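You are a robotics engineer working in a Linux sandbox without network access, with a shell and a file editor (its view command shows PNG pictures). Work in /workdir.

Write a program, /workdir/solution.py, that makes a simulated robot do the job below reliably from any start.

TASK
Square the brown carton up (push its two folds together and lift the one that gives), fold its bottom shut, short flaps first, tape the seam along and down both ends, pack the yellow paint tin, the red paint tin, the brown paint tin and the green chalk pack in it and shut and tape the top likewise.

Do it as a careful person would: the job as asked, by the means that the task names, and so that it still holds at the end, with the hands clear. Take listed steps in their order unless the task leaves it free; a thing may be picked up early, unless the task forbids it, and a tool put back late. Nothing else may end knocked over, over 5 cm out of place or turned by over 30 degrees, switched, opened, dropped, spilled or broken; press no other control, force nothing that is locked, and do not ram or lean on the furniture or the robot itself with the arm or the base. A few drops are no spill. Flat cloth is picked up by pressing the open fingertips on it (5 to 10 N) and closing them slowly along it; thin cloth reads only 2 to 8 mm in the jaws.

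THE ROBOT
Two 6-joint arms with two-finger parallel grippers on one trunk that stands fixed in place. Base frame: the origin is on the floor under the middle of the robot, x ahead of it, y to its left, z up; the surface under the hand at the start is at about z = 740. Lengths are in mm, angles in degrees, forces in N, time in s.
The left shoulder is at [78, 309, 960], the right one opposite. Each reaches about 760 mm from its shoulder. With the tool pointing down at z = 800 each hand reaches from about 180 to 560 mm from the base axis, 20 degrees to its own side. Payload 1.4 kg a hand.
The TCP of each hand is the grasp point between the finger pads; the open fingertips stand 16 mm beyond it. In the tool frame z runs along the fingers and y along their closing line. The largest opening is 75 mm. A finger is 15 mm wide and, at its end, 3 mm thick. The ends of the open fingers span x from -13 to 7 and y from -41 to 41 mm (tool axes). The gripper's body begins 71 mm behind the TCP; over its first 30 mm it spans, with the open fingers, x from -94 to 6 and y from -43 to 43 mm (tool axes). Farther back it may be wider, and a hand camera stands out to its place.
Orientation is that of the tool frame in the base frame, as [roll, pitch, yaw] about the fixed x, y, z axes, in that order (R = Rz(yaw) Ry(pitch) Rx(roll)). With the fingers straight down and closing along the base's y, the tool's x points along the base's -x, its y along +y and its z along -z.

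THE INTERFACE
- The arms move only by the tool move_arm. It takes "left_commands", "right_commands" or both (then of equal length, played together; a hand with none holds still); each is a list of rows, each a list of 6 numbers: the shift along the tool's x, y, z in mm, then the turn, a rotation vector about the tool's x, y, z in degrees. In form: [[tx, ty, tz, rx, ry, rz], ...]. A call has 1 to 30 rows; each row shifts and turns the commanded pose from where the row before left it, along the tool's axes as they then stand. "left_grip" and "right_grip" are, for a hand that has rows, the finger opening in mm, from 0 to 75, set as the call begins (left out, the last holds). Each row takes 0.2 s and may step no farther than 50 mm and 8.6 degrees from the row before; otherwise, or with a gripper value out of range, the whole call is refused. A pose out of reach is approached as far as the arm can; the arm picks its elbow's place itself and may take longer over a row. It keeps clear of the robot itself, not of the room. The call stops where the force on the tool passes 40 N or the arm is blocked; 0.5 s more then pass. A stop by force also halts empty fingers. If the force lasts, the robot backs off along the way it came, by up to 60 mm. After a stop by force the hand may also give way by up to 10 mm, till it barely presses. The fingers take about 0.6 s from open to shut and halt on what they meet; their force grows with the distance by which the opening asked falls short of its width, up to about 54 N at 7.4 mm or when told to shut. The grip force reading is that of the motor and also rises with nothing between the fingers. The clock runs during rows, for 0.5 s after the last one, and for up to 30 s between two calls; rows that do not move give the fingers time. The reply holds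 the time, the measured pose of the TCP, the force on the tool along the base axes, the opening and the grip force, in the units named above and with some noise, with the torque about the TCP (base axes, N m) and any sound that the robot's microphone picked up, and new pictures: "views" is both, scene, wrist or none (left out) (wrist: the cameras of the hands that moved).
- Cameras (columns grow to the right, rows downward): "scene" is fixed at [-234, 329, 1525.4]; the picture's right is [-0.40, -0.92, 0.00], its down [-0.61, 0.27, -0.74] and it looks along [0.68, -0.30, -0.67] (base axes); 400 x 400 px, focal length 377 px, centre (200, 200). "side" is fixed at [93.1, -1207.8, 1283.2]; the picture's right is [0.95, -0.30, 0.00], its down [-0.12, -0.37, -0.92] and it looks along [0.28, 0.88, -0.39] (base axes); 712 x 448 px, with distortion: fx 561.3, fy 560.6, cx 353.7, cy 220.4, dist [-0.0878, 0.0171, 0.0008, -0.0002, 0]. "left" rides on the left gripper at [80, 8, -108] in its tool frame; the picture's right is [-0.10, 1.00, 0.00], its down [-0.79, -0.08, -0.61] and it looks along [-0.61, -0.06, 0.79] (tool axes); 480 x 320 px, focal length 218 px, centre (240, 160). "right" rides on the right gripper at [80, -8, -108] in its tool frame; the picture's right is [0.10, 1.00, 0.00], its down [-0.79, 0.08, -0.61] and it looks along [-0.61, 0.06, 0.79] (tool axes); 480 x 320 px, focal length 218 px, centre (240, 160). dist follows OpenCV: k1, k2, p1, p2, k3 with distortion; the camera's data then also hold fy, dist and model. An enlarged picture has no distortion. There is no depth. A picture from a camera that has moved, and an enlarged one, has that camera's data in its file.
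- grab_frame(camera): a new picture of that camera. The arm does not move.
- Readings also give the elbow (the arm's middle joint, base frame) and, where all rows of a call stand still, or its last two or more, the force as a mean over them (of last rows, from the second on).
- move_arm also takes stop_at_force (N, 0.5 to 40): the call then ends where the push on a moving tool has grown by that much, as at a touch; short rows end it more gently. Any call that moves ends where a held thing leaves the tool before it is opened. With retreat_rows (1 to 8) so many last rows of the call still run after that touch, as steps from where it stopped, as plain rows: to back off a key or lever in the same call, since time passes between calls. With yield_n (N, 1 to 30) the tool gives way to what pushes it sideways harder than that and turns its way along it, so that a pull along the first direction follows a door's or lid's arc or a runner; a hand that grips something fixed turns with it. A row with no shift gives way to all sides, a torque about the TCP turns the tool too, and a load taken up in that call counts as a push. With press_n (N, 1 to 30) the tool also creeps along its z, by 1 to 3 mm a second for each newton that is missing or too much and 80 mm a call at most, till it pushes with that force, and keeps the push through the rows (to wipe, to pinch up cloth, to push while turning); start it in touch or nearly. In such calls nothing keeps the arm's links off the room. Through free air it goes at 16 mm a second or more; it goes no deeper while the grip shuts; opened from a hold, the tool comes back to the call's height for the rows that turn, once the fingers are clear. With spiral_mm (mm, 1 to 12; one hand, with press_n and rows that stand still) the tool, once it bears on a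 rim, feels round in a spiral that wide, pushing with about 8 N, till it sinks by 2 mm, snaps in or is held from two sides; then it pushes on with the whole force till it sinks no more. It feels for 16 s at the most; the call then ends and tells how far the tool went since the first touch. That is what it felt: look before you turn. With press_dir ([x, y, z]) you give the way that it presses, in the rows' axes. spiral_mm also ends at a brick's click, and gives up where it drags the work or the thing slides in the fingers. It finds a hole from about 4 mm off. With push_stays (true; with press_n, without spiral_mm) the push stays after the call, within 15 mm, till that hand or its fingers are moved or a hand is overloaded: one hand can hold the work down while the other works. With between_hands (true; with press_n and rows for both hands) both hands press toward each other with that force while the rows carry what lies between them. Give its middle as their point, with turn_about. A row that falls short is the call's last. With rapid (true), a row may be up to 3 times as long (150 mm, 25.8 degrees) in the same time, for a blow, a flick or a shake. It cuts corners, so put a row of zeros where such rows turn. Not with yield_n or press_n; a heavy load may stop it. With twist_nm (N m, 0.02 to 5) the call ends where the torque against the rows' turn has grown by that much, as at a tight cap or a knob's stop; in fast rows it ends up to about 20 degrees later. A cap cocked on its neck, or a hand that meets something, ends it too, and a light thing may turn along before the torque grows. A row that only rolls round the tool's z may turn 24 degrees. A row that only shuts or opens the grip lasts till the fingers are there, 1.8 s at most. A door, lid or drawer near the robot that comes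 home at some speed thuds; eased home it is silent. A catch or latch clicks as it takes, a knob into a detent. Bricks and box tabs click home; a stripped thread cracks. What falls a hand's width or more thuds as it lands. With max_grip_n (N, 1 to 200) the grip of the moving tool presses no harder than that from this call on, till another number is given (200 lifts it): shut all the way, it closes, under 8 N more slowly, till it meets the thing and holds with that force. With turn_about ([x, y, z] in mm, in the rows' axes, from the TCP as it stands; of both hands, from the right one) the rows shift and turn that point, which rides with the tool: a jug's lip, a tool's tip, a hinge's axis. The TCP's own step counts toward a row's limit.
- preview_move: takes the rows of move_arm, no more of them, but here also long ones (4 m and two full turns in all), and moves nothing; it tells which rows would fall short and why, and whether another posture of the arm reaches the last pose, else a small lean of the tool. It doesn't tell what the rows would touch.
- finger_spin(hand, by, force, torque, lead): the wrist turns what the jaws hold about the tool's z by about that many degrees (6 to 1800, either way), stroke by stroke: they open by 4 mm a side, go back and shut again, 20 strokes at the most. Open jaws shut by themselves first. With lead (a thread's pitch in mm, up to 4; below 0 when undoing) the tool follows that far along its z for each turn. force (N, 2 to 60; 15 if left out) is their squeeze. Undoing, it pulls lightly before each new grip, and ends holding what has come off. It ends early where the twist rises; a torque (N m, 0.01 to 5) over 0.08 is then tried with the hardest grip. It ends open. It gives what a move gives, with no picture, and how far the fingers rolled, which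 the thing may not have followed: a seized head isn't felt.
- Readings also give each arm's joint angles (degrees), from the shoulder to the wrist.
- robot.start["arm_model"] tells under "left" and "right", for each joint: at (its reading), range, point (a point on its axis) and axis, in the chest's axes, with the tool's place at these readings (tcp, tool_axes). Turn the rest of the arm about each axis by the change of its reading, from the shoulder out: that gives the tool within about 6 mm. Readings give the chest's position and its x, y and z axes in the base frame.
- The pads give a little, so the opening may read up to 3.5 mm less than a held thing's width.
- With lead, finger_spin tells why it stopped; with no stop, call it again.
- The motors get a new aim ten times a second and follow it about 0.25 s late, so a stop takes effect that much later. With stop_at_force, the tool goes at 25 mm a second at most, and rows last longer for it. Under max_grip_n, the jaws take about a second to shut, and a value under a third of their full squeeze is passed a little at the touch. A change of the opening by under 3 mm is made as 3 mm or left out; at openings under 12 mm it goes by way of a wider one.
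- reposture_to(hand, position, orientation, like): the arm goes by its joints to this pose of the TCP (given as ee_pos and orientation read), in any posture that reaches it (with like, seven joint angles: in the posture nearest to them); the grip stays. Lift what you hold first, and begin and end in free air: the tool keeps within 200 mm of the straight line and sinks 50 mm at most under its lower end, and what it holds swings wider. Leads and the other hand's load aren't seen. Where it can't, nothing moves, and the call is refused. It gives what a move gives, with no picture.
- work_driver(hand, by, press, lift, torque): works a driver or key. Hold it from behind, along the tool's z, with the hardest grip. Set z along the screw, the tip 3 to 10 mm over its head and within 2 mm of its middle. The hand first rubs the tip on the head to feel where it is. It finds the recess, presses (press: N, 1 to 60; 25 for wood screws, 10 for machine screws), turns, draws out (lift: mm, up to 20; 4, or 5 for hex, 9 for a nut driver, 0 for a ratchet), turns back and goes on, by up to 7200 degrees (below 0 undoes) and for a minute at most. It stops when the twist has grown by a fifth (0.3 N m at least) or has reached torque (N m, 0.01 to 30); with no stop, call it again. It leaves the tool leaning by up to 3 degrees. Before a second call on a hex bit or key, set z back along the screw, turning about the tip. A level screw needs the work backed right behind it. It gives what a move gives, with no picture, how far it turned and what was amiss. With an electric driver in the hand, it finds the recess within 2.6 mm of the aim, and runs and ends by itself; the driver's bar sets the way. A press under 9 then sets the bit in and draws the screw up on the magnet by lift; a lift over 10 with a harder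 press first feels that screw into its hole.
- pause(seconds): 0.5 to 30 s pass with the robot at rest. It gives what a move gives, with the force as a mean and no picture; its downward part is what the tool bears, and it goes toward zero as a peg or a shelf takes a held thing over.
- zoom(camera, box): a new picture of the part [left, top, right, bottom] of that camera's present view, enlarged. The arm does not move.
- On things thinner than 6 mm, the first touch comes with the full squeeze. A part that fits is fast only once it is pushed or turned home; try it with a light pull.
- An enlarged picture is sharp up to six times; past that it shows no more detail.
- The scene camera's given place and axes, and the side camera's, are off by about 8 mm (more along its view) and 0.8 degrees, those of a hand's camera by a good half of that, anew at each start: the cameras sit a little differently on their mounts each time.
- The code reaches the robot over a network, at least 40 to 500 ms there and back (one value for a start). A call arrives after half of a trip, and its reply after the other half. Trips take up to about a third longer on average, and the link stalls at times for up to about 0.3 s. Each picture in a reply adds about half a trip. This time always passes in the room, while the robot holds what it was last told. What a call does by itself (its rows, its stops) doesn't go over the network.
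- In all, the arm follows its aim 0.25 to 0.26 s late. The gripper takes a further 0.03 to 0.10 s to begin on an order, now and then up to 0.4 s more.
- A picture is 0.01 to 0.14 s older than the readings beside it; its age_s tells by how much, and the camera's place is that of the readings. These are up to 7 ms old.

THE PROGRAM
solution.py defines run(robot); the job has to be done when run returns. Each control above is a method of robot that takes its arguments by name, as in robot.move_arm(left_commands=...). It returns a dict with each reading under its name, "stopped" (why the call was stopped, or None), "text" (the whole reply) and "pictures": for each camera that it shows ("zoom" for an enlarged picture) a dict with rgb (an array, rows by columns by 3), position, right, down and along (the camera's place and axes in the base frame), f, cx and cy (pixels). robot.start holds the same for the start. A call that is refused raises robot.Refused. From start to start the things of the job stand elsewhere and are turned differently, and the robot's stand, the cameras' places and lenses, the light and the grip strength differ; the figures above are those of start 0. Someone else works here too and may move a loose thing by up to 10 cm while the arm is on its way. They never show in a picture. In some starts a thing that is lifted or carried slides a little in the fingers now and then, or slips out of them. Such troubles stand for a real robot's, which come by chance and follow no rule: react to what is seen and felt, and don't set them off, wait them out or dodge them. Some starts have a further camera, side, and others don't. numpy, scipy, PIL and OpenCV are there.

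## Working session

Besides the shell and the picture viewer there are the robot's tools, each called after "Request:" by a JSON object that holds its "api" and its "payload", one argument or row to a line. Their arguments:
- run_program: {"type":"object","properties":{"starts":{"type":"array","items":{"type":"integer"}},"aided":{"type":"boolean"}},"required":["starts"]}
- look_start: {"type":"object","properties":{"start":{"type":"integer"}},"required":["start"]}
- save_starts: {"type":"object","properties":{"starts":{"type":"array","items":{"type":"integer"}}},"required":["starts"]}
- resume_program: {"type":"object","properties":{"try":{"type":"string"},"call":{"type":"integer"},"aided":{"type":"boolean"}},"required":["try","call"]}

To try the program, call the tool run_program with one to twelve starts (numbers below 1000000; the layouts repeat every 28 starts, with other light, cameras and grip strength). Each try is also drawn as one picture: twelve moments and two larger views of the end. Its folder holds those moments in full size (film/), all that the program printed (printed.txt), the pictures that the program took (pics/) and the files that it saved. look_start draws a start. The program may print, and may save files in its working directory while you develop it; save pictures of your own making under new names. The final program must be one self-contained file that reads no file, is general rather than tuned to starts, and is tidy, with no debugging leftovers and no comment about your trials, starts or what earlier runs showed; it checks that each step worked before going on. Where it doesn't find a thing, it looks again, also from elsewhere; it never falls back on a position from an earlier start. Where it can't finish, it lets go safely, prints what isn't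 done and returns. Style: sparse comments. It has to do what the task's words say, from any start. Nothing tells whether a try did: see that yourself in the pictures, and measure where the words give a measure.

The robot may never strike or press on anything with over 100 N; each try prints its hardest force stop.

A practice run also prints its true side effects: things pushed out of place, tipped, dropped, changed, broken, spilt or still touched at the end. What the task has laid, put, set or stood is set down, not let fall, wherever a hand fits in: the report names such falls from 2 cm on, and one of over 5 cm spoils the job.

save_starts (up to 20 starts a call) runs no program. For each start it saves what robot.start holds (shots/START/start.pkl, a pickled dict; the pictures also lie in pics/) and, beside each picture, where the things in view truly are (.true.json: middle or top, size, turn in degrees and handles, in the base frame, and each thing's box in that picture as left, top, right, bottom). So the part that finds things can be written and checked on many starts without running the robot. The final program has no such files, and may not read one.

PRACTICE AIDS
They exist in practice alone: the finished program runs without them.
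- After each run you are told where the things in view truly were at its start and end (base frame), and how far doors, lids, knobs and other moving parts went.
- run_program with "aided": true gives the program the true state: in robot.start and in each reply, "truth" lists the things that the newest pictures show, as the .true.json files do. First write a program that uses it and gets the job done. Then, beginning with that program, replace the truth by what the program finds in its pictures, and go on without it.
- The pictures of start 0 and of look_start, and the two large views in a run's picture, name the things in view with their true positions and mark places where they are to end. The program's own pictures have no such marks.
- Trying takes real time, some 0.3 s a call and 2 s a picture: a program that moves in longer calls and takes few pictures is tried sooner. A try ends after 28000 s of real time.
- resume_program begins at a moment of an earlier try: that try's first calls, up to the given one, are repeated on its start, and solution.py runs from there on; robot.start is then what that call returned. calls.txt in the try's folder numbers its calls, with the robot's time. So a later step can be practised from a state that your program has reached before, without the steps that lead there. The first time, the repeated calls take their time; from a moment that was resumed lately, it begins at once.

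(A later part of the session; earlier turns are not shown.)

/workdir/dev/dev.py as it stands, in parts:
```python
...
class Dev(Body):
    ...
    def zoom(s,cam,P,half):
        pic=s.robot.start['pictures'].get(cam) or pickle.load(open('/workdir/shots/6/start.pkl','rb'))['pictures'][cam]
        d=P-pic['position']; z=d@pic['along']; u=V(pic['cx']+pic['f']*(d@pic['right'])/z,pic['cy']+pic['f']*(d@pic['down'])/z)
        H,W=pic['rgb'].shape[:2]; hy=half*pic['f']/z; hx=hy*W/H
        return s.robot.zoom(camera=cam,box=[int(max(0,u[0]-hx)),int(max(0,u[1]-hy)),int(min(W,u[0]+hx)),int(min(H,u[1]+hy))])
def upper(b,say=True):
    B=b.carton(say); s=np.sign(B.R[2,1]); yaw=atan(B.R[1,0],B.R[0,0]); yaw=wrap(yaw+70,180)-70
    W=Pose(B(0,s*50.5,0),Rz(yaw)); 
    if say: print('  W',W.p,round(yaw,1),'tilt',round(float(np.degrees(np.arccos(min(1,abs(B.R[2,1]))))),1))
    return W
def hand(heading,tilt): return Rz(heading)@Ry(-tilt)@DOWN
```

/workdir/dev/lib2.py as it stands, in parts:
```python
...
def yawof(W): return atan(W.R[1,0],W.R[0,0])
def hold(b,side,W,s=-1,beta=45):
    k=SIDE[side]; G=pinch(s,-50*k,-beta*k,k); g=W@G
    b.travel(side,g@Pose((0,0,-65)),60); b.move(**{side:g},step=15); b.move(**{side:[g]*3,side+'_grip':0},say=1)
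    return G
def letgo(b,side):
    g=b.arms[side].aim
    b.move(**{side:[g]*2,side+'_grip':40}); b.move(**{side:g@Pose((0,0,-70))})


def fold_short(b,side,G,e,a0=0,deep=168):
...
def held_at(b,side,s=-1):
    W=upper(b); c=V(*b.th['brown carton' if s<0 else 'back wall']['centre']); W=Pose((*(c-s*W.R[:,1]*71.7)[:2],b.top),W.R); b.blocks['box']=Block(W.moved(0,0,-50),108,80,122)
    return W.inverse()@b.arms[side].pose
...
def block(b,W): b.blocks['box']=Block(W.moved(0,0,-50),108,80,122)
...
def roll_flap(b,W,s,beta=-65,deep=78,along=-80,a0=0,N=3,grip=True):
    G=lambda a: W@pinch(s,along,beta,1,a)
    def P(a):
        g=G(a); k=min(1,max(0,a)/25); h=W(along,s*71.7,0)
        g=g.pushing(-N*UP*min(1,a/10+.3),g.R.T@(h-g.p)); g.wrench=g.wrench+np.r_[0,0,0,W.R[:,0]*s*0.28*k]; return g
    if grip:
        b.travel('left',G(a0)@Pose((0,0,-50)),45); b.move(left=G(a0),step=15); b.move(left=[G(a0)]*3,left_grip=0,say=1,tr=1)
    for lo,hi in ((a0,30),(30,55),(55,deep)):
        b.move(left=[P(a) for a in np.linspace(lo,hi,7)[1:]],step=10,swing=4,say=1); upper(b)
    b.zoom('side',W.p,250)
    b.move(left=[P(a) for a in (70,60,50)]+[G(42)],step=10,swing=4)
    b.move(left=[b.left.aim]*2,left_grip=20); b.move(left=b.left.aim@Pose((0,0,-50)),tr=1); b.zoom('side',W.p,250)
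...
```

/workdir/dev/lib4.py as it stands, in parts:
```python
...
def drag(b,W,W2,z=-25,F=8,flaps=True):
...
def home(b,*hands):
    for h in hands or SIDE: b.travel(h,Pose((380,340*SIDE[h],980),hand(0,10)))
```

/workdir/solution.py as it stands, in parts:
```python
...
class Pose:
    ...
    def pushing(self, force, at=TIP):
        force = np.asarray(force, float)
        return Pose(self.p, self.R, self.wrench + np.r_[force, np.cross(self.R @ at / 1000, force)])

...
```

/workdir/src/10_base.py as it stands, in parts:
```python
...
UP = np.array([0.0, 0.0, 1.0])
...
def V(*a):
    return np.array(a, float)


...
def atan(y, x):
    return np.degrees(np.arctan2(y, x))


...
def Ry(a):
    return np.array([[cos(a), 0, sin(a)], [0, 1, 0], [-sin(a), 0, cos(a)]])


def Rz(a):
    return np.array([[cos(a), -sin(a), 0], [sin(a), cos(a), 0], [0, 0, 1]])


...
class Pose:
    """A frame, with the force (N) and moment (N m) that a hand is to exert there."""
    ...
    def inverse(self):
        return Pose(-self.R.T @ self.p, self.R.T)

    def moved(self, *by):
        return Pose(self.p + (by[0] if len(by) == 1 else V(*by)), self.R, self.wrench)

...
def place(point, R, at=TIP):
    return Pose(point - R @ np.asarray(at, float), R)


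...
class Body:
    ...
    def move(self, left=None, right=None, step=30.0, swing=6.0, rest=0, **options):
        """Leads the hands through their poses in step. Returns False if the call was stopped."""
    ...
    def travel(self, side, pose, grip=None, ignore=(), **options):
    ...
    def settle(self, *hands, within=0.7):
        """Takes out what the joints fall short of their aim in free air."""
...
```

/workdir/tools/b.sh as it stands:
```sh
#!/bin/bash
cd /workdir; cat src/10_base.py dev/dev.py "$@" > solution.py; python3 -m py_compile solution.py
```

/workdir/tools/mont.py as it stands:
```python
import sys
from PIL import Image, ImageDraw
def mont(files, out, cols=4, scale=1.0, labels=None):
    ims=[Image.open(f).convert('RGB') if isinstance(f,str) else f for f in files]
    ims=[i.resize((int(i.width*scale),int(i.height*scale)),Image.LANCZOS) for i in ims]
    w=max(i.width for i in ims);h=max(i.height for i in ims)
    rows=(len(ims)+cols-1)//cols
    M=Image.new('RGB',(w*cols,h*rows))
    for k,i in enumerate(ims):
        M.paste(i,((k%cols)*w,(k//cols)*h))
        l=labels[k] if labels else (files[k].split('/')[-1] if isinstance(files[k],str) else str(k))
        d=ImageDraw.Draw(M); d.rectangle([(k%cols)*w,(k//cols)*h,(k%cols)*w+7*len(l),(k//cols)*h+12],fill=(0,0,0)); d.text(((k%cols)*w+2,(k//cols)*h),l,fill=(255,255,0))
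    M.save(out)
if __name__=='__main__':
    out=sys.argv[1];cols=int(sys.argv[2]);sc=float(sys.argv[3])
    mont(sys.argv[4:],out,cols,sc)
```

```bash
cd /workdir; for f in f6 f11 h3 h4 g5; do echo "=== $f"; cat dev/$f.py; done; echo; sed -n '/^def run/,$p' runs/060_start6/solution.py; cat tools/ut.py
```

```text
=== f6
def run(robot):
    b=Dev(robot)
    C=Pose((420,-60,TABLE),Rz(-90)); U=C.R
    ci=lambda p: C.inverse()(p)
    EDGE=V(0,3,16)
    def L(u,z,F=0,N=0,lean=30): return place(C(u,0,z),Rx(-lean)@DOWN).pushing(U@V(F,0,-N))
    def R(u,z,F=0,N=0,lean=30): return place(C(u,0,z),Rx(lean)@DOWN,EDGE).pushing(U@V(-F,0,-N))
    b.move(L(-112,100),R(255,100),left_grip=0,right_grip=0)
    b.move([L(-112,12),L(-106,2,0,8)],[R(252,12),R(252,0,0,4)],step=15)
    zt=ci(b.right.pose(EDGE))[2]-3
    b.move(right=[R(252,zt+11.5),R(244,zt+11.5)],step=6); b.settle('right')
    b.move(right=R(234,zt+11.5,4),step=3,say=1)
    b.move(L(-106,2,21,8),R(234,zt+11.5,21),say=1)
    u0=ci(b.right.pose(EDGE))[0]+7; z0=zt+11.5-5
    print('u0',u0)
    def arc(th,scale=1,out=0):
        H=np.interp(th,[0,12,25,40,60,95,105,120,145],[21,21,14,9,6,4.5,3.2,2,1])*scale
        N=np.interp(th,[0,12,25,40,60,95,105,120,145],[0,1.8,2.6,2.7,2.8,3.5,6,6,4.5])*scale
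        return R(u0-140+140*cos(th)-H/3+out,z0+140*sin(th),H,N)
    cur=2
    for th in (12,40,70,95,105,120,135,145):
        ths=np.linspace(cur,th,int((th-cur)/4)+2)[1:]; cur=th
        if th==120: b.move([L(-130,10,lean=50),L(-200,60,lean=45),L(-250,160,lean=30)],tr=1)
        b.move([L(-106,2,np.interp(t,[12,40,95,105],[21,9,4,0]),np.interp(t,[12,60],[8,3]),np.interp(t,[40,100],[30,48])) for t in ths] if th<=105 else None,[arc(t) for t in ths],step=12,say=1)
        b.truth(); print('   fold',ci(b.right.pose(EDGE)))
        if th in (70,120,145): b.zoom('side',b.right.pose.p,150)
    b.move(right=[arc(t,max(0,(t-100)/45),max(0,100-t)) for t in range(140,74,-5)],tr=1)
    b.move(right=b.right.aim.moved(0,-40,60),tr=1)
=== f11
def grasp(along,beta,bend,depth=54):
    n,t=V(0,0,1),V(1,0,0); d=V(0,-1,0)*cos(bend)+n*sin(bend); y=n*cos(bend)+V(0,1,0)*sin(bend)
    z=-(d*cos(beta)+t*sin(beta))
    return Pose(n*71.7+V(0,-50.5,0)+d*depth+t*along,np.c_[np.cross(y,z),y,z])
def run(robot):
    b=Dev(robot,('025_start6',35))
    B=b.carton(); B=Pose(B.p+B.R@V(0,0,0),Rz(atan(B.R[1,0],B.R[0,0]))); b.blocks['box']=Block(B,104,122,74)
    G=lambda bend: grasp(-50,-45,bend)
    g=B@G(28); g=g.moved(0,0,-22)
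    b.travel('left',g@Pose((0,0,-55)),70,say=1)
    b.move(left=g,step=12,say=1,tr=1); b.zoom('scene',g.p,200)
    b.move(left=[g.moved(0,0,10)]*3,left_grip=0,say=1,tr=1); b.zoom('scene',g.p,200)
    def at(ph):
        z=740+73.5*cos(ph)+121.5*sin(ph)+np.interp(ph,[0,20,90],[0,20,30])
        return Pose((np.interp(ph,[0,90],[B.p[0],430]),np.interp(ph,[0,90],[B.p[1],-110]),z),Rz(np.interp(ph,[0,90],[-91,-65]))@Rx(-ph)),np.interp(ph,[0,30,90],[25,8,7])
    for p0,p1 in ((0,30),(30,60),(60,90)):
        W=[at(p) for p in np.linspace(p0,p1,7)[1:]]
        b.move([w@G(m) for w,m in W],say=1); c=b.carton(True); w=W[-1][0]; print(c.p-w.p,rotvec(w.R.T@c.R))
    w=w.moved(0,0,-30)
    b.move([w@G(7),w@G(0)],step=8,swing=3,say=1); c=b.carton(True); print(c.p-w.p,rotvec(w.R.T@c.R))
    b.move(left=[w@G(0)]*2,left_grip=40); b.move(left=w@G(0)@Pose((0,0,-60)),say=1);  c=b.carton(True); print(c.p-w.p,rotvec(w.R.T@c.R))
=== h3
def run(robot):
    b=Dev(robot,('066_start6',586)); F=10
    for ph0,pitch,at,x1 in ((0,118,(-28,-12),410),(90,30,(-22,-28),400)):
      def P(h,B,out=0,F=0):
        g,e=astride(h,54,pitch,at,0,out=out+2)
        return (B@g).pushing(B.R[:,0]*SIDE[h]*F,e)
      c=b.carton(True); yaw=wrap(yawof(c)+90,180)-90; B0=resting(*c.p[:2],yaw,ph0); b.blocks['box']=Block(B0@Pose((0,0,-34)),103.5,73.5,88)
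      for h in SIDE: b.travel(h,P(h,B0,25),0)
      b.settle(*SIDE)
      b.move(**{h:[P(h,B0,4),P(h,B0,0,F)] for h in SIDE},step=8); z0=[a.pose.p[2] for a in b.arms.values()]
      for B in wayof((*c.p[:2],yaw,ph0),(x1,0,-90,ph0+90),15,7)[1:]:
        b.move(**{h:P(h,B,0,F) for h in SIDE},step=10,swing=4); c=b.carton(); c=c@Pose((0,0,0),Rx(90)) ; print('  ',c.p-B.p,round(atan(c.R[0,2],c.R[2,2])),round(atan(B.R[0,2],B.R[2,2])),b.left.pose.p-b.left.aim.p,b.right.pose.p-b.right.aim.p)
      b.move(**{h:[P(h,B,3),P(h,B,25)] for h in SIDE},step=8); b.zoom('scene',B0.p,200)
    b.travel('left',Pose((350,380,1000),hand(0,20)),0); b.travel('right',Pose((350,-380,1000),hand(0,20)),0); upper(b)
=== h4
def inbox(W,u,n,z,s,tau=8):
    return place(W(u,n,0)*V(1,1,0)+z*UP,Rz(yawof(W))@Ry(-np.interp(z,[880,965],[0,18]))@hand(-90*s,-tau),V(-3,0,8))
def run(robot):
    b=Dev(robot,('073_start6',662)); b.top=844.5
    W=upper(b); W=Pose((*W.p[:2],844.5),W.R); block(b,W)
    drag(b,W,Pose((400,10,844.5),Rz(-42))); b.travel('right',Pose((300,-450,980),hand(-30,10)))
    for name,u,s in (('green chalk pack',-36,-1),('yellow paint tin',36,-1),('brown paint tin',36,1),('red paint tin',-36,1)):
        b.travel('left',Pose((330,380,980),hand(0,10)),70)
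        W=upper(b); W=Pose((*W.p[:2],844.5),W.R); block(b,W); t=b.th[name]; top=t['centre'][2]+t['size'][2]/2
        c=V(*t['centre'][:2],top-2); off=9*('chalk' in name)
        if c[0]>540 or c[1]>330:
            hd=atan(c[1]-300,c[0]-60); g=place(c,hand(hd,25),V(-3,0,10))
            b.travel('left',g.moved(0,0,60),70,ignore=(name,)); b.move(left=g,step=12); b.move(left=[g]*4,left_grip=0,say=1); del b.blocks[name]
            c=V(430,280,c[2]); g2=place(c,hand(0,25),V(-3,0,10)); b.move(left=[g.moved(0,0,50),g2.moved(0,0,50),g2],step=20); b.move(left=[g2]*2,left_grip=70); b.move(left=g2.moved(0,0,60))
        hd=wrap(t['yaw']+90,180)-90 if 'chalk' in name else 0
        g=place(c,hand(hd,-8),V(-3-off,0,8))
        b.travel('left',g.moved(0,0,60),70,ignore=(name,)); b.move(left=g.moved(0,0,15)); b.settle('left'); b.move(left=g,step=8); b.move(left=[g]*4,left_grip=0,say=1)
        b.move(left=g.moved(0,0,60),step=20,rest=3); b.left.held=np.array([[-3,0,25,30.]]); b.blocks.pop(name,0)
        z=top-2+7; I=lambda n,z: inbox(W,u,s*n,z,s)
        b.travel('left',I(25,965)); b.move(left=[I(25,925),I(41,890),I(41,z+50)],step=15); b.settle('left')
        for dz in (24,16,8,0):
            b.move(left=I(41,z+dz),step=5); print(dz,b.left.pose.p-b.left.aim.p,b.left.force,end=''); b.truth()
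        b.zoom('side',W.p,200)
        b.move(left=[b.left.aim]*2,left_grip=b.left.width+8,views='wrist'); b.left.held=np.zeros((0,4))
        b.move(left=[I(41,880),I(30,945)],step=20)
    b.travel('left',Pose((330,380,980),hand(0,10)),70); upper(b); b.zoom('scene',W.p,200)
=== g5
def run(robot):
    b=Dev(robot,('060_start6',498))
    W=Pose((431,-91,911.5),Rz(-26.8))
    r=Roller(b,W); r.corner(-1,range(0,91,15),58)
    for i in range(5):
        if r.step((-115.5,-13),90,58,1.5)[2]<2.5: break
    Z=lambda: b.zoom('scene',W(-100,0,-20),90)
    Z()
    for z in (-13,-23,-34,-45,-55): r.step((-115.5,z),90,58,6.5)
    b.truth(); Z()
    for l in (52,46,40,34,28): r.step((-115.5,-55),90,l,5,False)
    Z(); b.zoom('side',W(-100,0,-20),90)
    b.move(right=r.pose((-135,-55),90,28,0),step=5); print(b.reply.get('heard')); Z();b.zoom('side',W(-100,0,-20),90)
    b.move(right=r.pose((-160,0),90,28,0),step=5); print(b.reply.get('heard')); Z()

def run(robot):
    b=Dev(robot,('058_start6',435))
    W=upper(b); b.blocks['box']=Block(W.moved(0,0,-58),104,76,114)
    b.travel('right',gunpose(W,145,-45,0)@REV); b.settle('right')
    P=press(b,W,-72,42); W=upper(b); Z=lambda: b.zoom('side',W(0,0,0),150)
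    r=Roller(b,W)
    b.move(right=r.pose((119,-55),-90,0,0),step=5); b.settle('right')
    for z in (-55,-45,-35,-25,-16,-10): r.step((115.5,z),-90,0,6.5)
    r.step((115.5,-10),-90,0,1.5,False); r.corner(1,range(-90,1,15),0); r.step((93,15.5),0,0,1.5,False)
    for u in (92,80,65,50,35): r.step((u,15.5),0,0,6)
    b.move(left=[P(4,0),P(20),P(20).moved(W.R@V(-100,60,50))],tr=1); Z()
    b.blocks['box']=Block(W.moved(0,0,-85),104,76,88)
    H=lambda z,F=0: place(W(30,50,z),hand(yawof(W)-60,40),V(5,0,16)).pushing(-F*UP)
    b.travel('left',Pose((330,330,1000),hand(-30,30)),0)
    for u in (20,5,-10,-25,-40,-55,-70,-82): r.step((u,15.5),0,np.interp(u,(-82,35),(52,0)),6)
    b.travel('left',H(40)); b.move(left=[H(5),H(0,15)],step=8,say=1,tr=1); Z()
    r.step((-90,15.5),0,55,6); r.step((-90,15.5),0,57,1.5,False); r.corner(-1,range(0,91,15),58); r.step((-115.5,-9),90,58,1.5,False)
    Z=lambda: b.zoom('side',W(-100,0,-20),90)
    for z in (-9,-20,-32,-44,-55): r.step((-115.5,z),90,58,6.5)
    b.truth(); Z()
    for l in (52,46,40,34,28): r.step((-115.5,-55),90,l,5,False); Z()
    b.move(right=r.pose((-135,-55),90,28,0),step=5); print(b.reply.get('heard')); Z()
import sys,json,glob,cv2
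sys.path.insert(0,'/workdir/tools')
exec(open('/workdir/dev/lib0.py').read()); exec(open('/workdir/dev/kin.py').read())
from PIL import Image, ImageDraw
from mont import mont
def loadpic(f):
    f=f[:-4] if f.endswith('.png') else f
    d=json.load(open(f+'.json')); d={k:(np.array(v) if isinstance(v,list) else v) for k,v in d.items()}
    d['rgb']=np.array(Image.open(f+'.png').convert('RGB')); return d
def ray(pic,u):
    u=np.asarray(u,float); x=(u[...,0]-pic['cx'])/pic['f']; y=(u[...,1]-pic['cy'])/pic.get('fy',pic['f'])
    if 'dist' in pic:
        o=cv2.undistortPoints(np.stack([x,y],-1).reshape(-1,1,2),np.eye(3),np.array(pic['dist'],float)).reshape(x.shape+(2,)); x,y=o[...,0],o[...,1]
    return pic['along']+x[...,None]*pic['right']+y[...,None]*pic['down']
def onplane(pic,u,z):
    d=ray(pic,u); return pic['position']+d*((z-pic['position'][2])/d[...,2])[...,None]
def rectify(pic,o,ex,ey,rx,ry,res=0.5,grid=20):
    xs=np.arange(rx[0],rx[1],res); ys=np.arange(ry[1],ry[0],-res); X,Y=np.meshgrid(xs,ys)
    P=np.asarray(o,float)+X[...,None]*np.asarray(ex,float)+Y[...,None]*np.asarray(ey,float); u=project(pic,P).astype(np.float32)
    im=Image.fromarray(cv2.remap(pic['rgb'],u[...,0],u[...,1],cv2.INTER_CUBIC))
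    if grid:
        d=ImageDraw.Draw(im,'RGBA')
        for x in np.arange(np.ceil(rx[0]/grid)*grid,rx[1],grid): d.line([((x-rx[0])/res,0),((x-rx[0])/res,im.height)],fill=(0,0,255,70)); d.text(((x-rx[0])/res+1,14),str(int(x)),fill=(0,0,255))
        for y in np.arange(np.ceil(ry[0]/grid)*grid,ry[1],grid): d.line([(0,(ry[1]-y)/res),(im.width,(ry[1]-y)/res)],fill=(0,0,255,70)); d.text((1,(ry[1]-y)/res),str(int(y)),fill=(0,0,255))
    return im
from scipy.optimize import least_squares
from scipy.ndimage import map_coordinates
def brown(rgb):
    f=cv2.GaussianBlur(rgb.astype(np.float32),(0,0),0.7)
    return (f[...,0]-f[...,2])/(f.sum(-1)+30), f.mean(-1)
def moved(pic,x,about):
    Q=rv(x[3:]); d=dict(pic); d['position']=about+Q@(pic['position']-about)+x[:3]
    for k in ('right','down','along'): d[k]=Q@pic[k]
    return d
def flat_edges():
    segs=[]
    for s in (1,-1):
        segs+=[((-97,s*121.5,742),(38,s*121.5,742),(0,s,0)),((43,s*121.5,751),(237,s*121.5,751),(0,s,0)),((-97,s*52,744),(-97,s*118,744),(-1,0,0)),((237,s*52,751),(237,s*118,751),(1,0,0))]
    segs+=[((-100,-48,744),(-100,48,744),(-1,0,0)),((240,-48,751),(240,48,751),(1,0,0))]
    P=[];N=[]
    for a,b,n in segs:
        a,b=V(*a),V(*b); k=int(np.linalg.norm(b-a)/5)
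        for t in np.linspace(0.05,0.95,k): P.append(a+t*(b-a)); N.append(n)
    return np.array(P),np.array(N,float)
def fit_cam(pic,c,yaw,about):
    P,N=flat_edges(); P=P@Rz(yaw).T+V(c[0],c[1],0); N=N@Rz(yaw).T
    B,L=brown(pic['rgb']); x=np.zeros(6); H,W=B.shape
    for rng in (25,20,12,8,5,3,3):
        cam=moved(pic,x,about); u=project(cam,P); n=project(cam,P+N)-u
        T=np.cross(N,[0,0,1]); t=project(cam,P+T)-u; t/=np.linalg.norm(t,axis=1)[:,None]; n=n-t*(n*t).sum(1)[:,None]; n/=np.linalg.norm(n,axis=1)[:,None]
        s=np.arange(-rng,rng+.01,.25); U=u[:,None]+s[None,:,None]*n[:,None]
        g=lambda I,o: map_coordinates(I,[(U+o*n[:,None])[...,1]-.5,(U+o*n[:,None])[...,0]-.5],order=1,cval=np.nan)
        sc=np.nan_to_num((g(B,-1)-g(B,1))*(g(L,3)>80)*(g(L,-3)>80)*(g(B,-3)>0.12),nan=-1)
        k=sc.argmax(1); ok=(sc.max(1)>0.05)&((P-cam['position'])@cam['along']>30)
        tg=U[np.arange(len(k)),k]
        f=lambda x:np.r_[((project(moved(pic,x,about),P[ok])-tg[ok])*n[ok]).sum(1),x[:3]/15,x[3:]/5]
        r=least_squares(f,x,loss='cauchy',f_scale=max(.5,rng/6)); x=r.x
    sd=np.sqrt(np.diag(np.linalg.inv(r.jac.T@r.jac)))
    return x,ok.sum(),np.median(np.abs(r.fun[:-6])),sd
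```

View /workdir/start0/pics/000_scene.png

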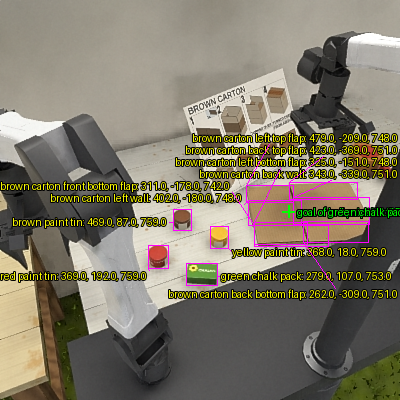

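```bash
cd /workdir; tail -3 runs/077_start6/calls.txt | cut -c1-200; tail -30 runs/077_start6/printed.txt | cut -c1-220; sed -n '/^def run/,$p' runs/046_start6/solution.py;  sed -n '/^def run/,$p' runs/049_start6/solution.py; cat dev/h5.py | head -30
```

```text
806 804.2 s grab_frame
807 804.3 s grab_frame
808 804.4 s zoom
24 [-1.9 -0.4  4.6] [-2.7  1.8  1.2]  T 697 brown[442, 64, 792]y-42t90 fb=90 lb=90 rb=95 th=88
16 [-2.4 -0.4  4.5] [ 0.8 -0.7  0.9]  T 699 brown[442, 64, 792]y-42t90 fb=90 lb=90 rb=95 th=88
8 [-1.9 -0.7  6.7] [0.3 0.  3.2]  T 701 brown[442, 64, 792]y-42t90 fb=90 lb=90 rb=95 th=88
0 [-1.9 -0.9 13.5] [-2.2  2.5  6.4]  T 703 brown[442, 64, 792]y-42t90 fb=90 lb=90 rb=95 th=88
  T 709 brown[442, 64, 793]y-42t90 fb=90 lb=90 th=88
  W [395.5   8.6 843. ] -42.0 tilt 0.5
  718 l p [457.8 198.  791.1] err [ 2.7 -1.   6.8] rot [ 0.1 -1.1 -0.3] F [ 3.3 -0.5  2.5] w 48.2
24 [-2.6  1.4 -3.4] [-4.2  4.  -0.7]  T 728 brown[443, 59, 793]y-44t90 fb=90 kb=90 lb=90 rb=95 th=88
16 [-0.9 -0.2 -0.6] [ 1.2 -0.9  2.1]  T 730 brown[443, 59, 793]y-44t90 fb=90 kb=90 lb=90 rb=94 th=88
8 [-0.1  0.5  1.6] [ 4.4 -4.3  2.4]  T 732 brown[443, 59, 793]y-44t90 fb=90 kb=90 lb=90 rb=90 th=88
0 [-0.7 -0.2  8.9] [ 2.8 -0.9  4.5]  T 734 brown[443, 59, 793]y-44t90 fb=90 kb=90 lb=90 rb=90 th=88
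  T 740 brown[443, 59, 793]y-44t90 fb=90 lb=90 th=88
  W [394.9   5.1 843. ] -43.6 tilt 0.5
  749 l p [471.8 302.4 786.5] err [-0.3  0.4  2.2] rot [ 0.  -0.2 -0.3] F [-0.5  0.1  1.7] w 48.8
24 [-0.3  1.2  3.8] [0.2 0.3 0.8]  T 759 brown[442, 58, 794]y-44t91 fb=90 kb=90 lb=90 rb=90 th=88
16 [-0.5  1.6  3.4] [ 1.1 -1.2  1. ]  T 761 brown[442, 58, 794]y-44t91 fb=90 kb=90 lb=90 rb=90 th=88
8 [-1.   1.8  3.6] [-1.6  0.2  1. ]  T 763 brown[442, 58, 795]y-44t91 fb=90 kb=90 lb=90 rb=90 th=88
0 [-0.2  2.1  4.6] [0.  0.  1.9]  T 765 brown[443, 58, 794]y-44t91 fb=90 kb=90 lb=90 rb=90 th=88
  T 771 brown[443, 58, 793]y-44t90 fb=90 lb=90 th=88
  W [394.4   4.6 843. ] -44.0 tilt 0.5
  LIMIT 772 left [-0. 18. 67. 37. 56. 90.  2.]
  774 l p [592.3 131.7 782.2] err [-5.  -0.4 -1.6] rot [0.4 0.3 0.1] F [0.4 0.  1.1] w 0.0
  LIMIT 775 left [-0.8 18.  67.  36.  54.  90.   2. ]
  785 l p [423.  282.  782.9] err [-5.2  2.  -1.4] rot [-0.1  0.8  0.5] F [-3.  -0.2  1.1] w 0.0
24 [ 0.7 -2.4  7.4] [1.  0.1 2.7]  T 795 brown[443, 58, 793]y-44t90 fb=90 kb=90 kt=-3 lb=90 rb=90 th=88
16 [ 0.5 -2.2  7. ] [-0.3  0.6  3.9]  T 797 brown[442, 58, 794]y-44t90 fb=90 kb=90 kt=-3 lb=90 rb=90 th=88
8 [ 0.9 -2.9  7.6] [ 0.  -0.5  2.1]  T 799 brown[440, 58, 793]y-43t90 fb=90 kb=90 lb=90 rb=90 th=88
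0 [ 0.2 -1.9  6.5] [0.2 1.3 2.2]  T 801 brown[440, 58, 793]y-43t90 fb=90 kb=90 lb=90 rb=90 th=88
  T 807 brown[440, 58, 793]y-43t90 fb=90 lb=90 th=88
  W [392.4   3.6 843. ] -43.2 tilt 0.5
def run(robot):
    b=Dev(robot,('045_start6',304))
    W=upper(b); block(b,W)
    b.travel('left',Pose((330,250,1000),hand(-40,30)))
    hold(b,'right',W); G=held_at(b,'right')
    fold_short(b,'left',G,0,75,185)
    letgo(b,'right'); W=upper(b); block(b,W)
    fold_long(b,W)
def run(robot):
    b=Dev(robot,('048_start6',350))
    W=upper(b); block(b,W)
    roll_flap(b,W,1,-83,80,-86); W=upper(b); block(b,W)
    roll_flap(b,W,-1,-83,80,-86); W=upper(b)
def run(robot):
    b=Dev(robot,('073_start6',662))
    b.travel('left',Pose((300,420,1000),hand(30,20)),58)
    out=[]
    for R in (hand(0,0),hand(90,0)):
        b.travel('right',Pose((400,-330,900),R),58); b.settle('right')
        b.zoom('side',V(420,-330,1000),150); out.append(b.right.q+b.right.offset)
    pickle.dump(out,open('q.pkl','wb'))
```

```bash
cd /workdir; cat > dev/i1.py <<'E'
def inbox(W,u,n,z,s,tau=8):
    return place(W(u,n,0)*V(1,1,0)+z*UP,Rz(yawof(W))@Ry(-np.interp(z,[880,965],[0,18]))@hand(-90*s,-tau),V(-3,0,8))
def up(b):
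    W=upper(b); W=Pose((*W.p[:2],b.top),W.R); block(b,W); return W
def run(robot):
    b=Dev(robot,('077_start6',808)); b.top=844.5
    W=up(b); name,u,s='red paint tin',-32,1
    t=b.th[name]; top=t['centre'][2]+t['size'][2]/2; c=V(*t['centre'][:2],top-2); print(c)
    hd=atan(c[1]-300,c[0]-60); g=place(c,hand(hd,35),V(-3,0,12))
    b.travel('left',g.moved(0,0,60),70,ignore=(name,)); b.settle('left'); b.move(left=g,step=12); b.move(left=[g]*4,left_grip=0,say=1); del b.blocks[name]
    c=V(430,280,c[2]); g2=place(c,hand(0,35),V(-3,0,12)); b.move(left=[g.moved(0,0,50),g2.moved(0,0,50),g2],step=20); b.move(left=[g2]*2,left_grip=70); b.move(left=g2.moved(0,0,60))
    W=up(b); t=b.th[name]; c=V(*t['centre'][:2],top-2); print(c)
    g=place(c,hand(0,-8),V(-3,0,8))
    b.travel('left',g.moved(0,0,60),70,ignore=(name,)); b.move(left=g.moved(0,0,15)); b.settle('left'); b.move(left=g,step=8); b.move(left=[g]*4,left_grip=0,say=1)
    b.move(left=g.moved(0,0,60),step=20,rest=3); b.left.held=np.array([[-3,0,25,30.]]); b.blocks.pop(name,0)
    z=top-2+7; I=lambda n,z: inbox(W,u,s*n,z,s)
    b.travel('left',I(25,965)); b.move(left=[I(25,925),I(41,890),I(41,z+50)],step=15); b.settle('left')
    b.move(left=I(41,z),step=5,say=1)
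    b.move(left=[b.left.aim]*2,left_grip=b.left.width+8); b.left.held=np.zeros((0,4))
    b.move(left=[I(41,880),I(30,945)],step=20)
    W=up(b); drag(b,W,Pose((425,0,844.5),Rz(-90))); home(b); W=up(b); b.zoom('scene',W.p,200)
    print({n:(W.inverse()(t['centre'])) for n,t in b.th.items() if 'tin' in n or 'chalk' in n})
    G=hold(b,'left',W); G=held_at(b,'left'); fold_short(b,'right',G,0,0,168); letgo(b,'left'); home(b); W=up(b)
    G=hold(b,'right',W); G=held_at(b,'right'); fold_short(b,'left',G,0,0,168); letgo(b,'right'); home(b); W=up(b)
    drag(b,W,Pose((480,-120,844.5),Rz(-85))); home(b); W=up(b); b.zoom('scene',W.p,200)
E
tools/b.sh dev/lib2.py dev/lib3.py dev/lib4.py dev/i1.py
```

```text
(no output)
```

Request:
{"api": "resume_program", "payload": {
  "try": "077_start6",
  "call": 808,
  "aided": true
}}

```text
start 6: the program crashed; ended at 909 s after 68 calls; force stops 0; side effects: carton back top is still touched; picture: runs/078_start6/film.png
truly, at the start (base frame, mm): brown carton middle [420.0, -60.0, 742.0], turned -90.0 degrees; yellow paint tin middle [457.0, 199.0, 759.0], turned 2.0 degrees; brown carton inside top [375.0, -60.0, 813.0], turned -90.0 degrees; red paint tin middle [604.0, 130.0, 759.0], turned -175.0 degrees; brown paint tin middle [474.0, 302.0, 759.0], turned -159.0 degrees; green chalk pack middle [342.0, 296.0, 753.0], turned -70.0 degrees; brown carton left bottom flap middle [338.0, -30.0, 748.0], turned to 0.0 degrees (shut 90.0, open 0.0); brown carton front bottom flap middle [334.0, -60.0, 742.0], turned to 0.0 degrees (shut 90.0, open 0.0); brown carton left wall middle [420.0, -30.0, 748.0], turned to 2.0 degrees (shut 90.0, open 0.0); brown carton back bottom flap middle [334.0, -200.0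, 751.0], turned to 0.0 degrees (shut 90.0, open 0.0); brown carton right bottom flap middle [338.0, -230.0, 744.0], turned to -0.0 degrees (shut 90.0, open 0.0); brown carton back wall middle [420.0, -200.0, 751.0], turned to 178.0 degrees (shut 90.0, open 0.0); brown carton left top flap middle [502.0, -30.0, 748.0], turned to 0.0 degrees (shut 90.0, open 0.0); brown carton front top flap middle [506.0, -60.0, 742.0], turned to 0.0 degrees (shut 90.0, open 0.0); brown carton right wall middle [420.0, -230.0, 744.0], turned to 2.0 degrees (shut 90.0, open 0.0); brown carton back top flap middle [506.0, -200.0, 751.0], turned to 0.0 degrees (shut 90.0, open 0.0)
truly, at the end (base frame, mm): brown carton middle [495.0, -1.0, 793.0], turned -92.0 degrees; yellow paint tin middle [377.0, -39.0, 766.0], turned 4.0 degrees; red paint tin middle [468.0, 21.0, 766.0], turned 10.0 degrees; brown paint tin middle [464.0, -40.0, 767.0], turned 20.0 degrees; green chalk pack middle [392.0, 31.0, 760.0], turned -2.0 degrees; brown carton back top flap middle [351.0, -2.0, 879.0], turned to 0.2 degrees (shut 90.0, open 0.0); brown carton front top flap middle [495.0, -1.0, 879.0], turned to -1.3 degrees (shut 90.0, open 0.0); brown carton left top flap middle [425.0, 101.0, 875.0], turned to -0.0 degrees (shut 90.0, open 0.0); brown carton right wall middle [420.0, -103.0, 793.0], turned to 88.1 degrees (shut 90.0, open 0.0); brown carton back wall middle [351.0, -2.0, 792.0], turned to 91.9 degrees (shut 90.0, open 0.0); brown carton right top flap middle [420.0, -103.0, 875.0], turned to -0.0 degrees (shut 90.0, open 0.0); brown carton left wall middle [425.0, 101.0, 793.0], turned to 88.1 degrees (shut 90.0, open 0.0); brown carton back bottom flap middle [387.0, -2.0, 742.0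], turned to 89.8 degrees (shut 90.0, open 0.0); brown carton left bottom flap middle [426.0, 65.0, 746.0], turned to 89.7 degrees (shut 90.0, open 0.0); carton leaflet middle [789.0, -150.0, 873.0], turned -90.0 degrees; red tape gun middle [406.0, -410.0, 769.0], turned 64.0 degrees
truly, parts that move: brown carton left bottom flap turns from 90 (shut) to 0 (open) degrees: 0 at the start, 0 to 89.8 on the way, 89.7 at the end; brown carton front bottom flap turns from 90 (shut) to 0 (open) degrees: 0 at the start, 0 to 90.1 on the way, 89.9 at the end; brown carton left wall turns from 90 (shut) to 0 (open) degrees: 2 at the start, 2 to 88.1 on the way, 88.1 at the end; brown carton back bottom flap turns from 90 (shut) to 0 (open) degrees: 0 at the start, 0 to 89.9 on the way, 89.8 at the end; brown carton right bottom flap turns from 90 (shut) to 0 (open) degrees: -0 at the start, -0 to 89.7 on the way, 89.7 at the end; brown carton back wall turns from 90 (shut) to 0 (open) degrees: 178 at the start, 91.9 to 178 on the way, 91.9 at the end; brown carton left top flap turns from 90 (shut) to 0 (open) degrees: 0 at the start, 0 to 0 on the way, -0 at the end; brown carton front top flap turns from 90 (shut) to 0 (open) degrees: 0 at the start, -2.2 to 0 on the way, -1.3 at the end
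3.0 tilt 0.0
[424. 279. 776.]
  832 l p [422.5 282.1 787.2] err [0.3 3.1 2.8] rot [-0.1 -0.4  0.6] F [ 2.4 -0.6  2.3] w 48.2
  841 l p [397.2  56.2 796.8] err [-1.1 -1.5  5.5] rot [-0.3 -0.2 -0.1] F [-1.1  1.1  1.5] w 48.1
  T 845 brown[437, 59, 792]y-42t90 fb=90 lb=90 rb=90 th=88
  W [390.5   4.5 843.5] -41.8 tilt 0.8
left (np.float64(12.818740297028455), (45, 200))
right (np.float64(12.253507014675343), (45, 125))
  856 l p [422.  117.9 831.9] err [-4.1  1.1  0.7] rot [ 0.7  0.2 -0.1] F [-11.6   7.4   0.2] w 0.0
  856 r p [ 410.7 -115.4  822.8] err [-3.3  1.5 -0.8] rot [0.1 0.7 1. ] F [ 3.9 -5.8 -0.6] w 0.0
  T 861 brown[496, -1, 792]y-92t90 kb=90 lb=90 rb=90 th=88
  W [424.7  -1.5 843.5] -91.7 tilt 0.8
{'yellow paint tin': array([ 38.8, -45.6, -77.5]), 'red paint tin': array([-23.8,  44.6, -79.5]), 'brown paint tin': array([ 37.3,  41.4, -78.5]), 'green chalk pack': array([-31.6, -32.6, -84.5])}
  865 l p [351.3  49.5 897.9] err [-3.2 -1.  -0.6] rot [ 0.3  0.4 -0. ] F [-0.2  1.4  0.9] w 2.5
  T 867 brown[495, -1, 793]y-92t90 kb=90 th=88
  W [423.   -1.  843.5] -91.7 tilt 0.0
   g 20 a 31 r 64 F 2.5 lag -12.3 [-3.3 -1.5  0. ]  T 872 brown[495, -1, 793]y-92t90 kb=90 th=88
  LIMIT 873 right [ -4.4  21.   61.   33.   70.   62.  -63. ]
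   g 51 a 74 r 38 F 0.0 lag -14.7 [-3.1 -1.2  0. ]  T 874 brown[495, -1, 793]y-92t90 kb=90 th=88
  LIMIT 875 right [ -8.9  23.   67.   28.   70.   65.  -62. ]
   g 94 a 138 r 59 F 0.0 lag -41.1 [-3. -1.  0.]  T 876 brown[495, -1, 793]y-92t90 kb=90 th=88
Traceback (most recent call last):
  File "solution.py", line 671, in run
    G=hold(b,'left',W); G=held_at(b,'left'); fold_short(b,'right',G,0,0,168); letgo(b,'left'); home(b); W=up(b)
                                             ~~~~~~~~~~^^^^^^^^^^^^^^^^^^^^^
  File "solution.py", line 466, in fold_short
    b.move(**{side:tip(g,0,F),other:held.pushing(F*nrm(g)*V(1,1,0),V(0,0,0))},step=12)
    ~~~~~~^^^^^^^^^^^^^^^^^^^^^^^^^^^^^^^^^^^^^^^^^^^^^^^^^^^^^^^^^^^^^^^^^^^^^^^^^^^^
  File "solution.py", line 296, in move
    commands[h] += [self.arms[h].steer(a.toward(b, k / n)) for k in range(1, n + 1)]
                    ~~~~~~~~~~~~~~~~~~^^^^^^^^^^^^^^^^^^^^
  File "solution.py", line 250, in steer
    raise Trouble('out of reach')
<run_path>.Trouble: out of reach
```

```bash
cd /workdir; cat > dev/i1.py <<'E'
def up(b):
    W=upper(b); W=Pose((*W.p[:2],b.top),W.R); block(b,W); return W
def run(robot):
    b=Dev(robot,('078_start6',867)); b.top=844.5
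    G=up(b).inverse()@b.left.pose; fold_short(b,'right',G,0,0,168); letgo(b,'left'); home(b); W=up(b)
    G=hold(b,'right',W); G=up(b).inverse()@b.right.pose; fold_short(b,'left',G,0,0,168); letgo(b,'right'); home(b); W=up(b)
    drag(b,W,Pose((480,-120,844.5),Rz(-85))); home(b); W=up(b); b.zoom('scene',W.p,200)
E
tools/b.sh dev/lib2.py dev/lib3.py dev/lib4.py dev/i1.py
```

```text
(no output)
```

Request:
{"api": "resume_program", "payload": {
  "try": "078_start6",
  "call": 867,
  "aided": true
}}

```text
start 6: the program ran to its end; ended at 996 s after 94 calls; force stops 0; side effects: none; picture: runs/079_start6/film.png
truly, at the start (base frame, mm): brown carton middle [420.0, -60.0, 742.0], turned -90.0 degrees; yellow paint tin middle [457.0, 199.0, 759.0], turned 2.0 degrees; brown carton inside top [375.0, -60.0, 813.0], turned -90.0 degrees; red paint tin middle [604.0, 130.0, 759.0], turned -175.0 degrees; brown paint tin middle [474.0, 302.0, 759.0], turned -159.0 degrees; green chalk pack middle [342.0, 296.0, 753.0], turned -70.0 degrees; brown carton left bottom flap middle [338.0, -30.0, 748.0], turned to 0.0 degrees (shut 90.0, open 0.0); brown carton front bottom flap middle [334.0, -60.0, 742.0], turned to 0.0 degrees (shut 90.0, open 0.0); brown carton left wall middle [420.0, -30.0, 748.0], turned to 2.0 degrees (shut 90.0, open 0.0); brown carton back bottom flap middle [334.0, -200.0, 751.0], turned to 0.0 degrees (shut 90.0, open 0.0); brown carton right bottom flap middle [338.0, -230.0, 744.0], turned to -0.0 degrees (shut 90.0, open 0.0); brown carton back wall middle [420.0, -200.0, 751.0], turned to 178.0 degrees (shut 90.0, open 0.0); brown carton left top flap middle [502.0, -30.0, 748.0], turned to 0.0 degrees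 (shut 90.0, open 0.0); brown carton front top flap middle [506.0, -60.0, 742.0], turned to 0.0 degrees (shut 90.0, open 0.0); brown carton right wall middle [420.0, -230.0, 744.0], turned to 2.0 degrees (shut 90.0, open 0.0); brown carton back top flap middle [506.0, -200.0, 751.0], turned to 0.0 degrees (shut 90.0, open 0.0)
truly, at the end (base frame, mm): brown carton middle [544.0, -118.0, 792.0], turned -88.0 degrees; red paint tin middle [516.0, -100.0, 765.0], turned 18.0 degrees; brown paint tin middle [516.0, -159.0, 766.0], turned 23.0 degrees; red tape gun middle [406.0, -410.0, 769.0], turned 64.0 degrees; brown carton right top flap middle [473.0, -190.0, 847.0], turned to 77.3 degrees (shut 90.0, open 0.0); brown carton back top flap middle [400.0, -128.0, 879.0], turned to -0.5 degrees (shut 90.0, open 0.0); brown carton right wall middle [475.0, -225.0, 793.0], turned to 88.1 degrees (shut 90.0, open 0.0); brown carton back wall middle [400.0, -128.0, 793.0], turned to 91.9 degrees (shut 90.0, open 0.0); brown carton front top flap middle [545.0, -118.0, 879.0], turned to -1.2 degrees (shut 90.0, open 0.0); brown carton left top flap middle [471.0, -56.0, 847.0], turned to 77.1 degrees (shut 90.0, open 0.0); brown carton left wall middle [468.0, -21.0, 793.0], turned to 88.1 degrees (shut 90.0, open 0.0)
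truly, parts that move: brown carton left bottom flap turns from 90 (shut) to 0 (open) degrees: 0 at the start, 0 to 89.7 on the way, 89.7 at the end; brown carton front bottom flap turns from 90 (shut) to 0 (open) degrees: 0 at the start, 0 to 90 on the way, 89.9 at the end; brown carton left wall turns from 90 (shut) to 0 (open) degrees: 2 at the start, 2 to 88.1 on the way, 88.1 at the end; brown carton back bottom flap turns from 90 (shut) to 0 (open) degrees: 0 at the start, 0 to 89.9 on the way, 89.9 at the end; brown carton right bottom flap turns from 90 (shut) to 0 (open) degrees: -0 at the start, -0 to 89.7 on the way, 89.7 at the end; brown carton back wall turns from 90 (shut) to 0 (open) degrees: 178 at the start, 91.9 to 178 on the way, 91.9 at the end; brown carton left top flap turns from 90 (shut) to 0 (open) degrees: 0 at the start, 0 to 146.2 on the way, 77.1 at the end; brown carton front top flap turns from 90 (shut) to 0 (open) degrees: 0 at the start, -1.3 to 0 on the way, -1.2 at the end
 a 156 r 46 F 3.5 lag 0.2 [-1.8  0.4  0. ]  T 891 brown[494, -1, 793]y-92t90 kb=90 rt=138 th=88
   g 168 a 156 r 43 F 3.5 lag 8.8 [-1.7  0.3  0. ]  T 893 brown[494, -1, 793]y-92t90 kb=90 rt=138 th=88
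   g 168 a 158 r 42 F 5.3 lag 7.8 [-1.5  1.   0. ]  T 895 brown[494, -1, 793]y-92t90 kb=90 rt=138 th=88
  T 899 brown[494, -1, 793]y-92t90 fb=90 kb=90 lb=90 rb=90 rt=77 th=88
  W [422.   -1.  843.5] -91.7 tilt 0.0
  T 906 brown[494, -1, 792]y-92t90 fb=90 kb=90 lb=90 rb=90 rt=77 th=88
  W [423.2  -1.  843.5] -91.4 tilt 0.8
  909 r p [348.1 -50.2 898.4] err [-2.2 -0.9 -0.1] rot [ 0.1  0.1 -0.1] F [ 0.5 -0.9  2.2] w 2.5
  T 911 brown[490, -2, 793]y-92t90 fb=90 kb=90 lb=90 rb=90 rt=77 th=88
  W [417.5  -1.5 843.5] -92.0 tilt 0.0
   g 20 a 20 r 57 F 2.5 lag 0.3 [-1.8 -0.5  0. ]  T 919 brown[489, -2, 793]y-92t90 fb=90 kb=90 lb=90 lt=23 rb=90 rt=77 th=88
   g 40 a 38 r 54 F 2.6 lag 1.5 [-1.9 -0.6  0. ]  T 921 brown[489, -2, 793]y-92t90 fb=90 kb=90 lb=90 lt=41 rb=90 rt=77 th=88
   g 58 a 58 r 53 F 2.8 lag 0.8 [-2.  -0.6  0. ]  T 923 brown[489, -2, 793]y-92t90 fb=90 kb=90 lb=90 lt=59 rb=90 rt=77 th=88
   g 78 a 76 r 52 F 3.0 lag 1.7 [-1.9 -0.7  0. ]  T 925 brown[489, -2, 793]y-92t90 fb=90 kb=90 lb=90 lt=73 rb=90 rt=77 th=88
   g 96 a 93 r 50 F 3.4 lag 2.5 [-1.8 -1.1  0. ]  T 927 brown[489, -2, 793]y-92t90 fb=90 kb=90 lb=90 lt=86 rb=90 rt=77 th=88
   g 113 a 114 r 48 F 3.9 lag -0.9 [-1.6 -1.7  0. ]  T 929 brown[489, -2, 793]y-92t90 fb=90 kb=90 lb=90 lt=105 rb=90 rt=77 th=88
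   g 134 a 140 r 47 F 3.7 lag -4.1 [-1.  -2.3  0. ]  T 931 brown[489, -2, 793]y-92t90 fb=90 kb=90 lb=90 lt=124 rb=90 rt=77 th=88
   g 160 a 159 r 46 F 2.9 lag 0.3 [-1.  -2.4  0. ]  T 933 brown[489, -2, 793]y-92t90 fb=90 kb=90 lb=90 lt=139 rb=90 rt=77 th=88
   g 168 a 167 r 45 F 2.9 lag 0.7 [-1.4 -2.   0. ]  T 935 brown[489, -2, 793]y-92t90 fb=90 kb=90 lb=90 lt=146 rb=90 rt=77 th=88
  T 939 brown[489, -2, 793]y-92t90 fb=90 kb=90 lb=90 lt=77 rb=90 rt=77 th=88
  W [417.5  -1.  843.5] -92.0 tilt 0.0
  T 946 brown[490, -2, 792]y-92t90 fb=90 kb=90 lb=90 lt=77 rt=77 th=88
  W [418.2  -1.  843.5] -92.0 tilt 0.8
left (np.float64(26.713843310345993), (55, 185))
right (np.float64(29.48702629401501), (55, 155))
  955 l p [461.6  -2.9 829.1] err [-5.9 -0.8  0.2] rot [ 0.4  0.4 -0.3] F [-8.4 10.2  2.2] w 0.0
  955 r p [ 479.2 -238.4  826.1] err [-4.5  0.3 -0.5] rot [ 0.   0.9 -0.1] F [-8.7 -1.8  1.3] w 0.0
  T 960 brown[544, -118, 792]y-88t90 fb=90 kb=90 lt=77 rt=77 th=88
  W [ 472.2 -123.   843.5] -88.0 tilt 0.8
```

```bash
cd /workdir; sed -n 1,14p runs/079_start6/printed.txt | cut -c1-150; cat > dev/i2.py <<'E'
def up(b):
    W=upper(b); W=Pose((*W.p[:2],b.top),W.R); block(b,W); return W
def run(robot):
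    b=Dev(robot,('079_start6',961)); b.top=844.5
    W=up(b); yaw=yawof(W)
    P=lambda z,F=0,n=-35: place(W(0,n,z),hand(yaw+90,10),V(-3,0,16)).pushing(-F*UP)
    b.travel('right',P(110),75); b.move(right=P(35),step=15); b.settle('right')
    b.move(right=P(12,3),step=5,say=1,tr=1); b.move(right=P(0,6),step=5,say=1,tr=1); b.move(right=P(-10,7),step=5,say=1,tr=1); b.zoom('scene',W.p,150); b.zoom('side',W.p,200)
    b.robot.pause(seconds=30); b.robot.pause(seconds=30)
    b.move(right=P(40),step=10,say=1,tr=1)
    b.move(right=P(0,6),step=5,say=1,tr=1)
    roll_flap(b,W,1,-83,45,-86)
    b.move(right=[P(30),P(110)],step=10,say=1,tr=1)
E
tools/b.sh dev/lib2.py dev/lib3.py dev/lib4.py dev/i2.py; sed -i 's/for lo,hi in ((a0,30),(30,55),(55,deep)):/for lo,hi in ((a0,30),(30,min(55,deep)),(min(55,deep),deep)):/; s/for a in (70,60,50)\]+\[G(42)\]/for a in (deep-10,deep-20)]+[G(deep\/2)]/' solution.py
```

```text
  T 869 brown[494, -1, 793]y-92t90 kb=90 th=88
  W [422.   -1.  843.5] -91.7 tilt 0.0
   g 20 a 20 r 58 F 2.5 lag 0.4 [-3.8 -2.3  0. ]  T 877 brown[494, -1, 793]y-92t90 kb=90 rt=14 th=88
   g 40 a 34 r 51 F 2.6 lag 5.0 [-3.7 -2.1  0. ]  T 879 brown[494, -1, 793]y-92t90 kb=90 rt=29 th=88
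   g 54 a 52 r 52 F 3.6 lag 1.7 [-3.7 -2.1  0. ]  T 881 brown[494, -1, 793]y-92t90 kb=90 rt=46 th=88
   g 72 a 72 r 53 F 3.9 lag 0.4 [-3.6 -2.   0. ]  T 883 brown[494, -1, 793]y-92t90 kb=90 rt=62 th=88
   g 92 a 90 r 52 F 4.0 lag 2.1 [-3.2 -1.4  0. ]  T 885 brown[494, -1, 793]y-92t90 kb=90 rt=78 th=88
   g 110 a 111 r 50 F 4.4 lag -0.9 [-2.1 -0.1  0. ]  T 887 brown[494, -1, 793]y-92t90 kb=90 rt=98 th=88
   g 131 a 136 r 47 F 4.2 lag -3.6 [-1.9  0.3  0. ]  T 889 brown[494, -1, 793]y-92t90 kb=90 rt=120 th=88
   g 156 a 156 r 46 F 3.5 lag 0.2 [-1.8  0.4  0. ]  T 891 brown[494, -1, 793]y-92t90 kb=90 rt=138 th=88
   g 168 a 156 r 43 F 3.5 lag 8.8 [-1.7  0.3  0. ]  T 893 brown[494, -1, 793]y-92t90 kb=90 rt=138 th=88
   g 168 a 158 r 42 F 5.3 lag 7.8 [-1.5  1.   0. ]  T 895 brown[494, -1, 793]y-92t90 kb=90 rt=138 th=88
  T 899 brown[494, -1, 793]y-92t90 fb=90 kb=90 lb=90 rb=90 rt=77 th=88
  W [422.   -1.  843.5] -91.7 tilt 0.0
```

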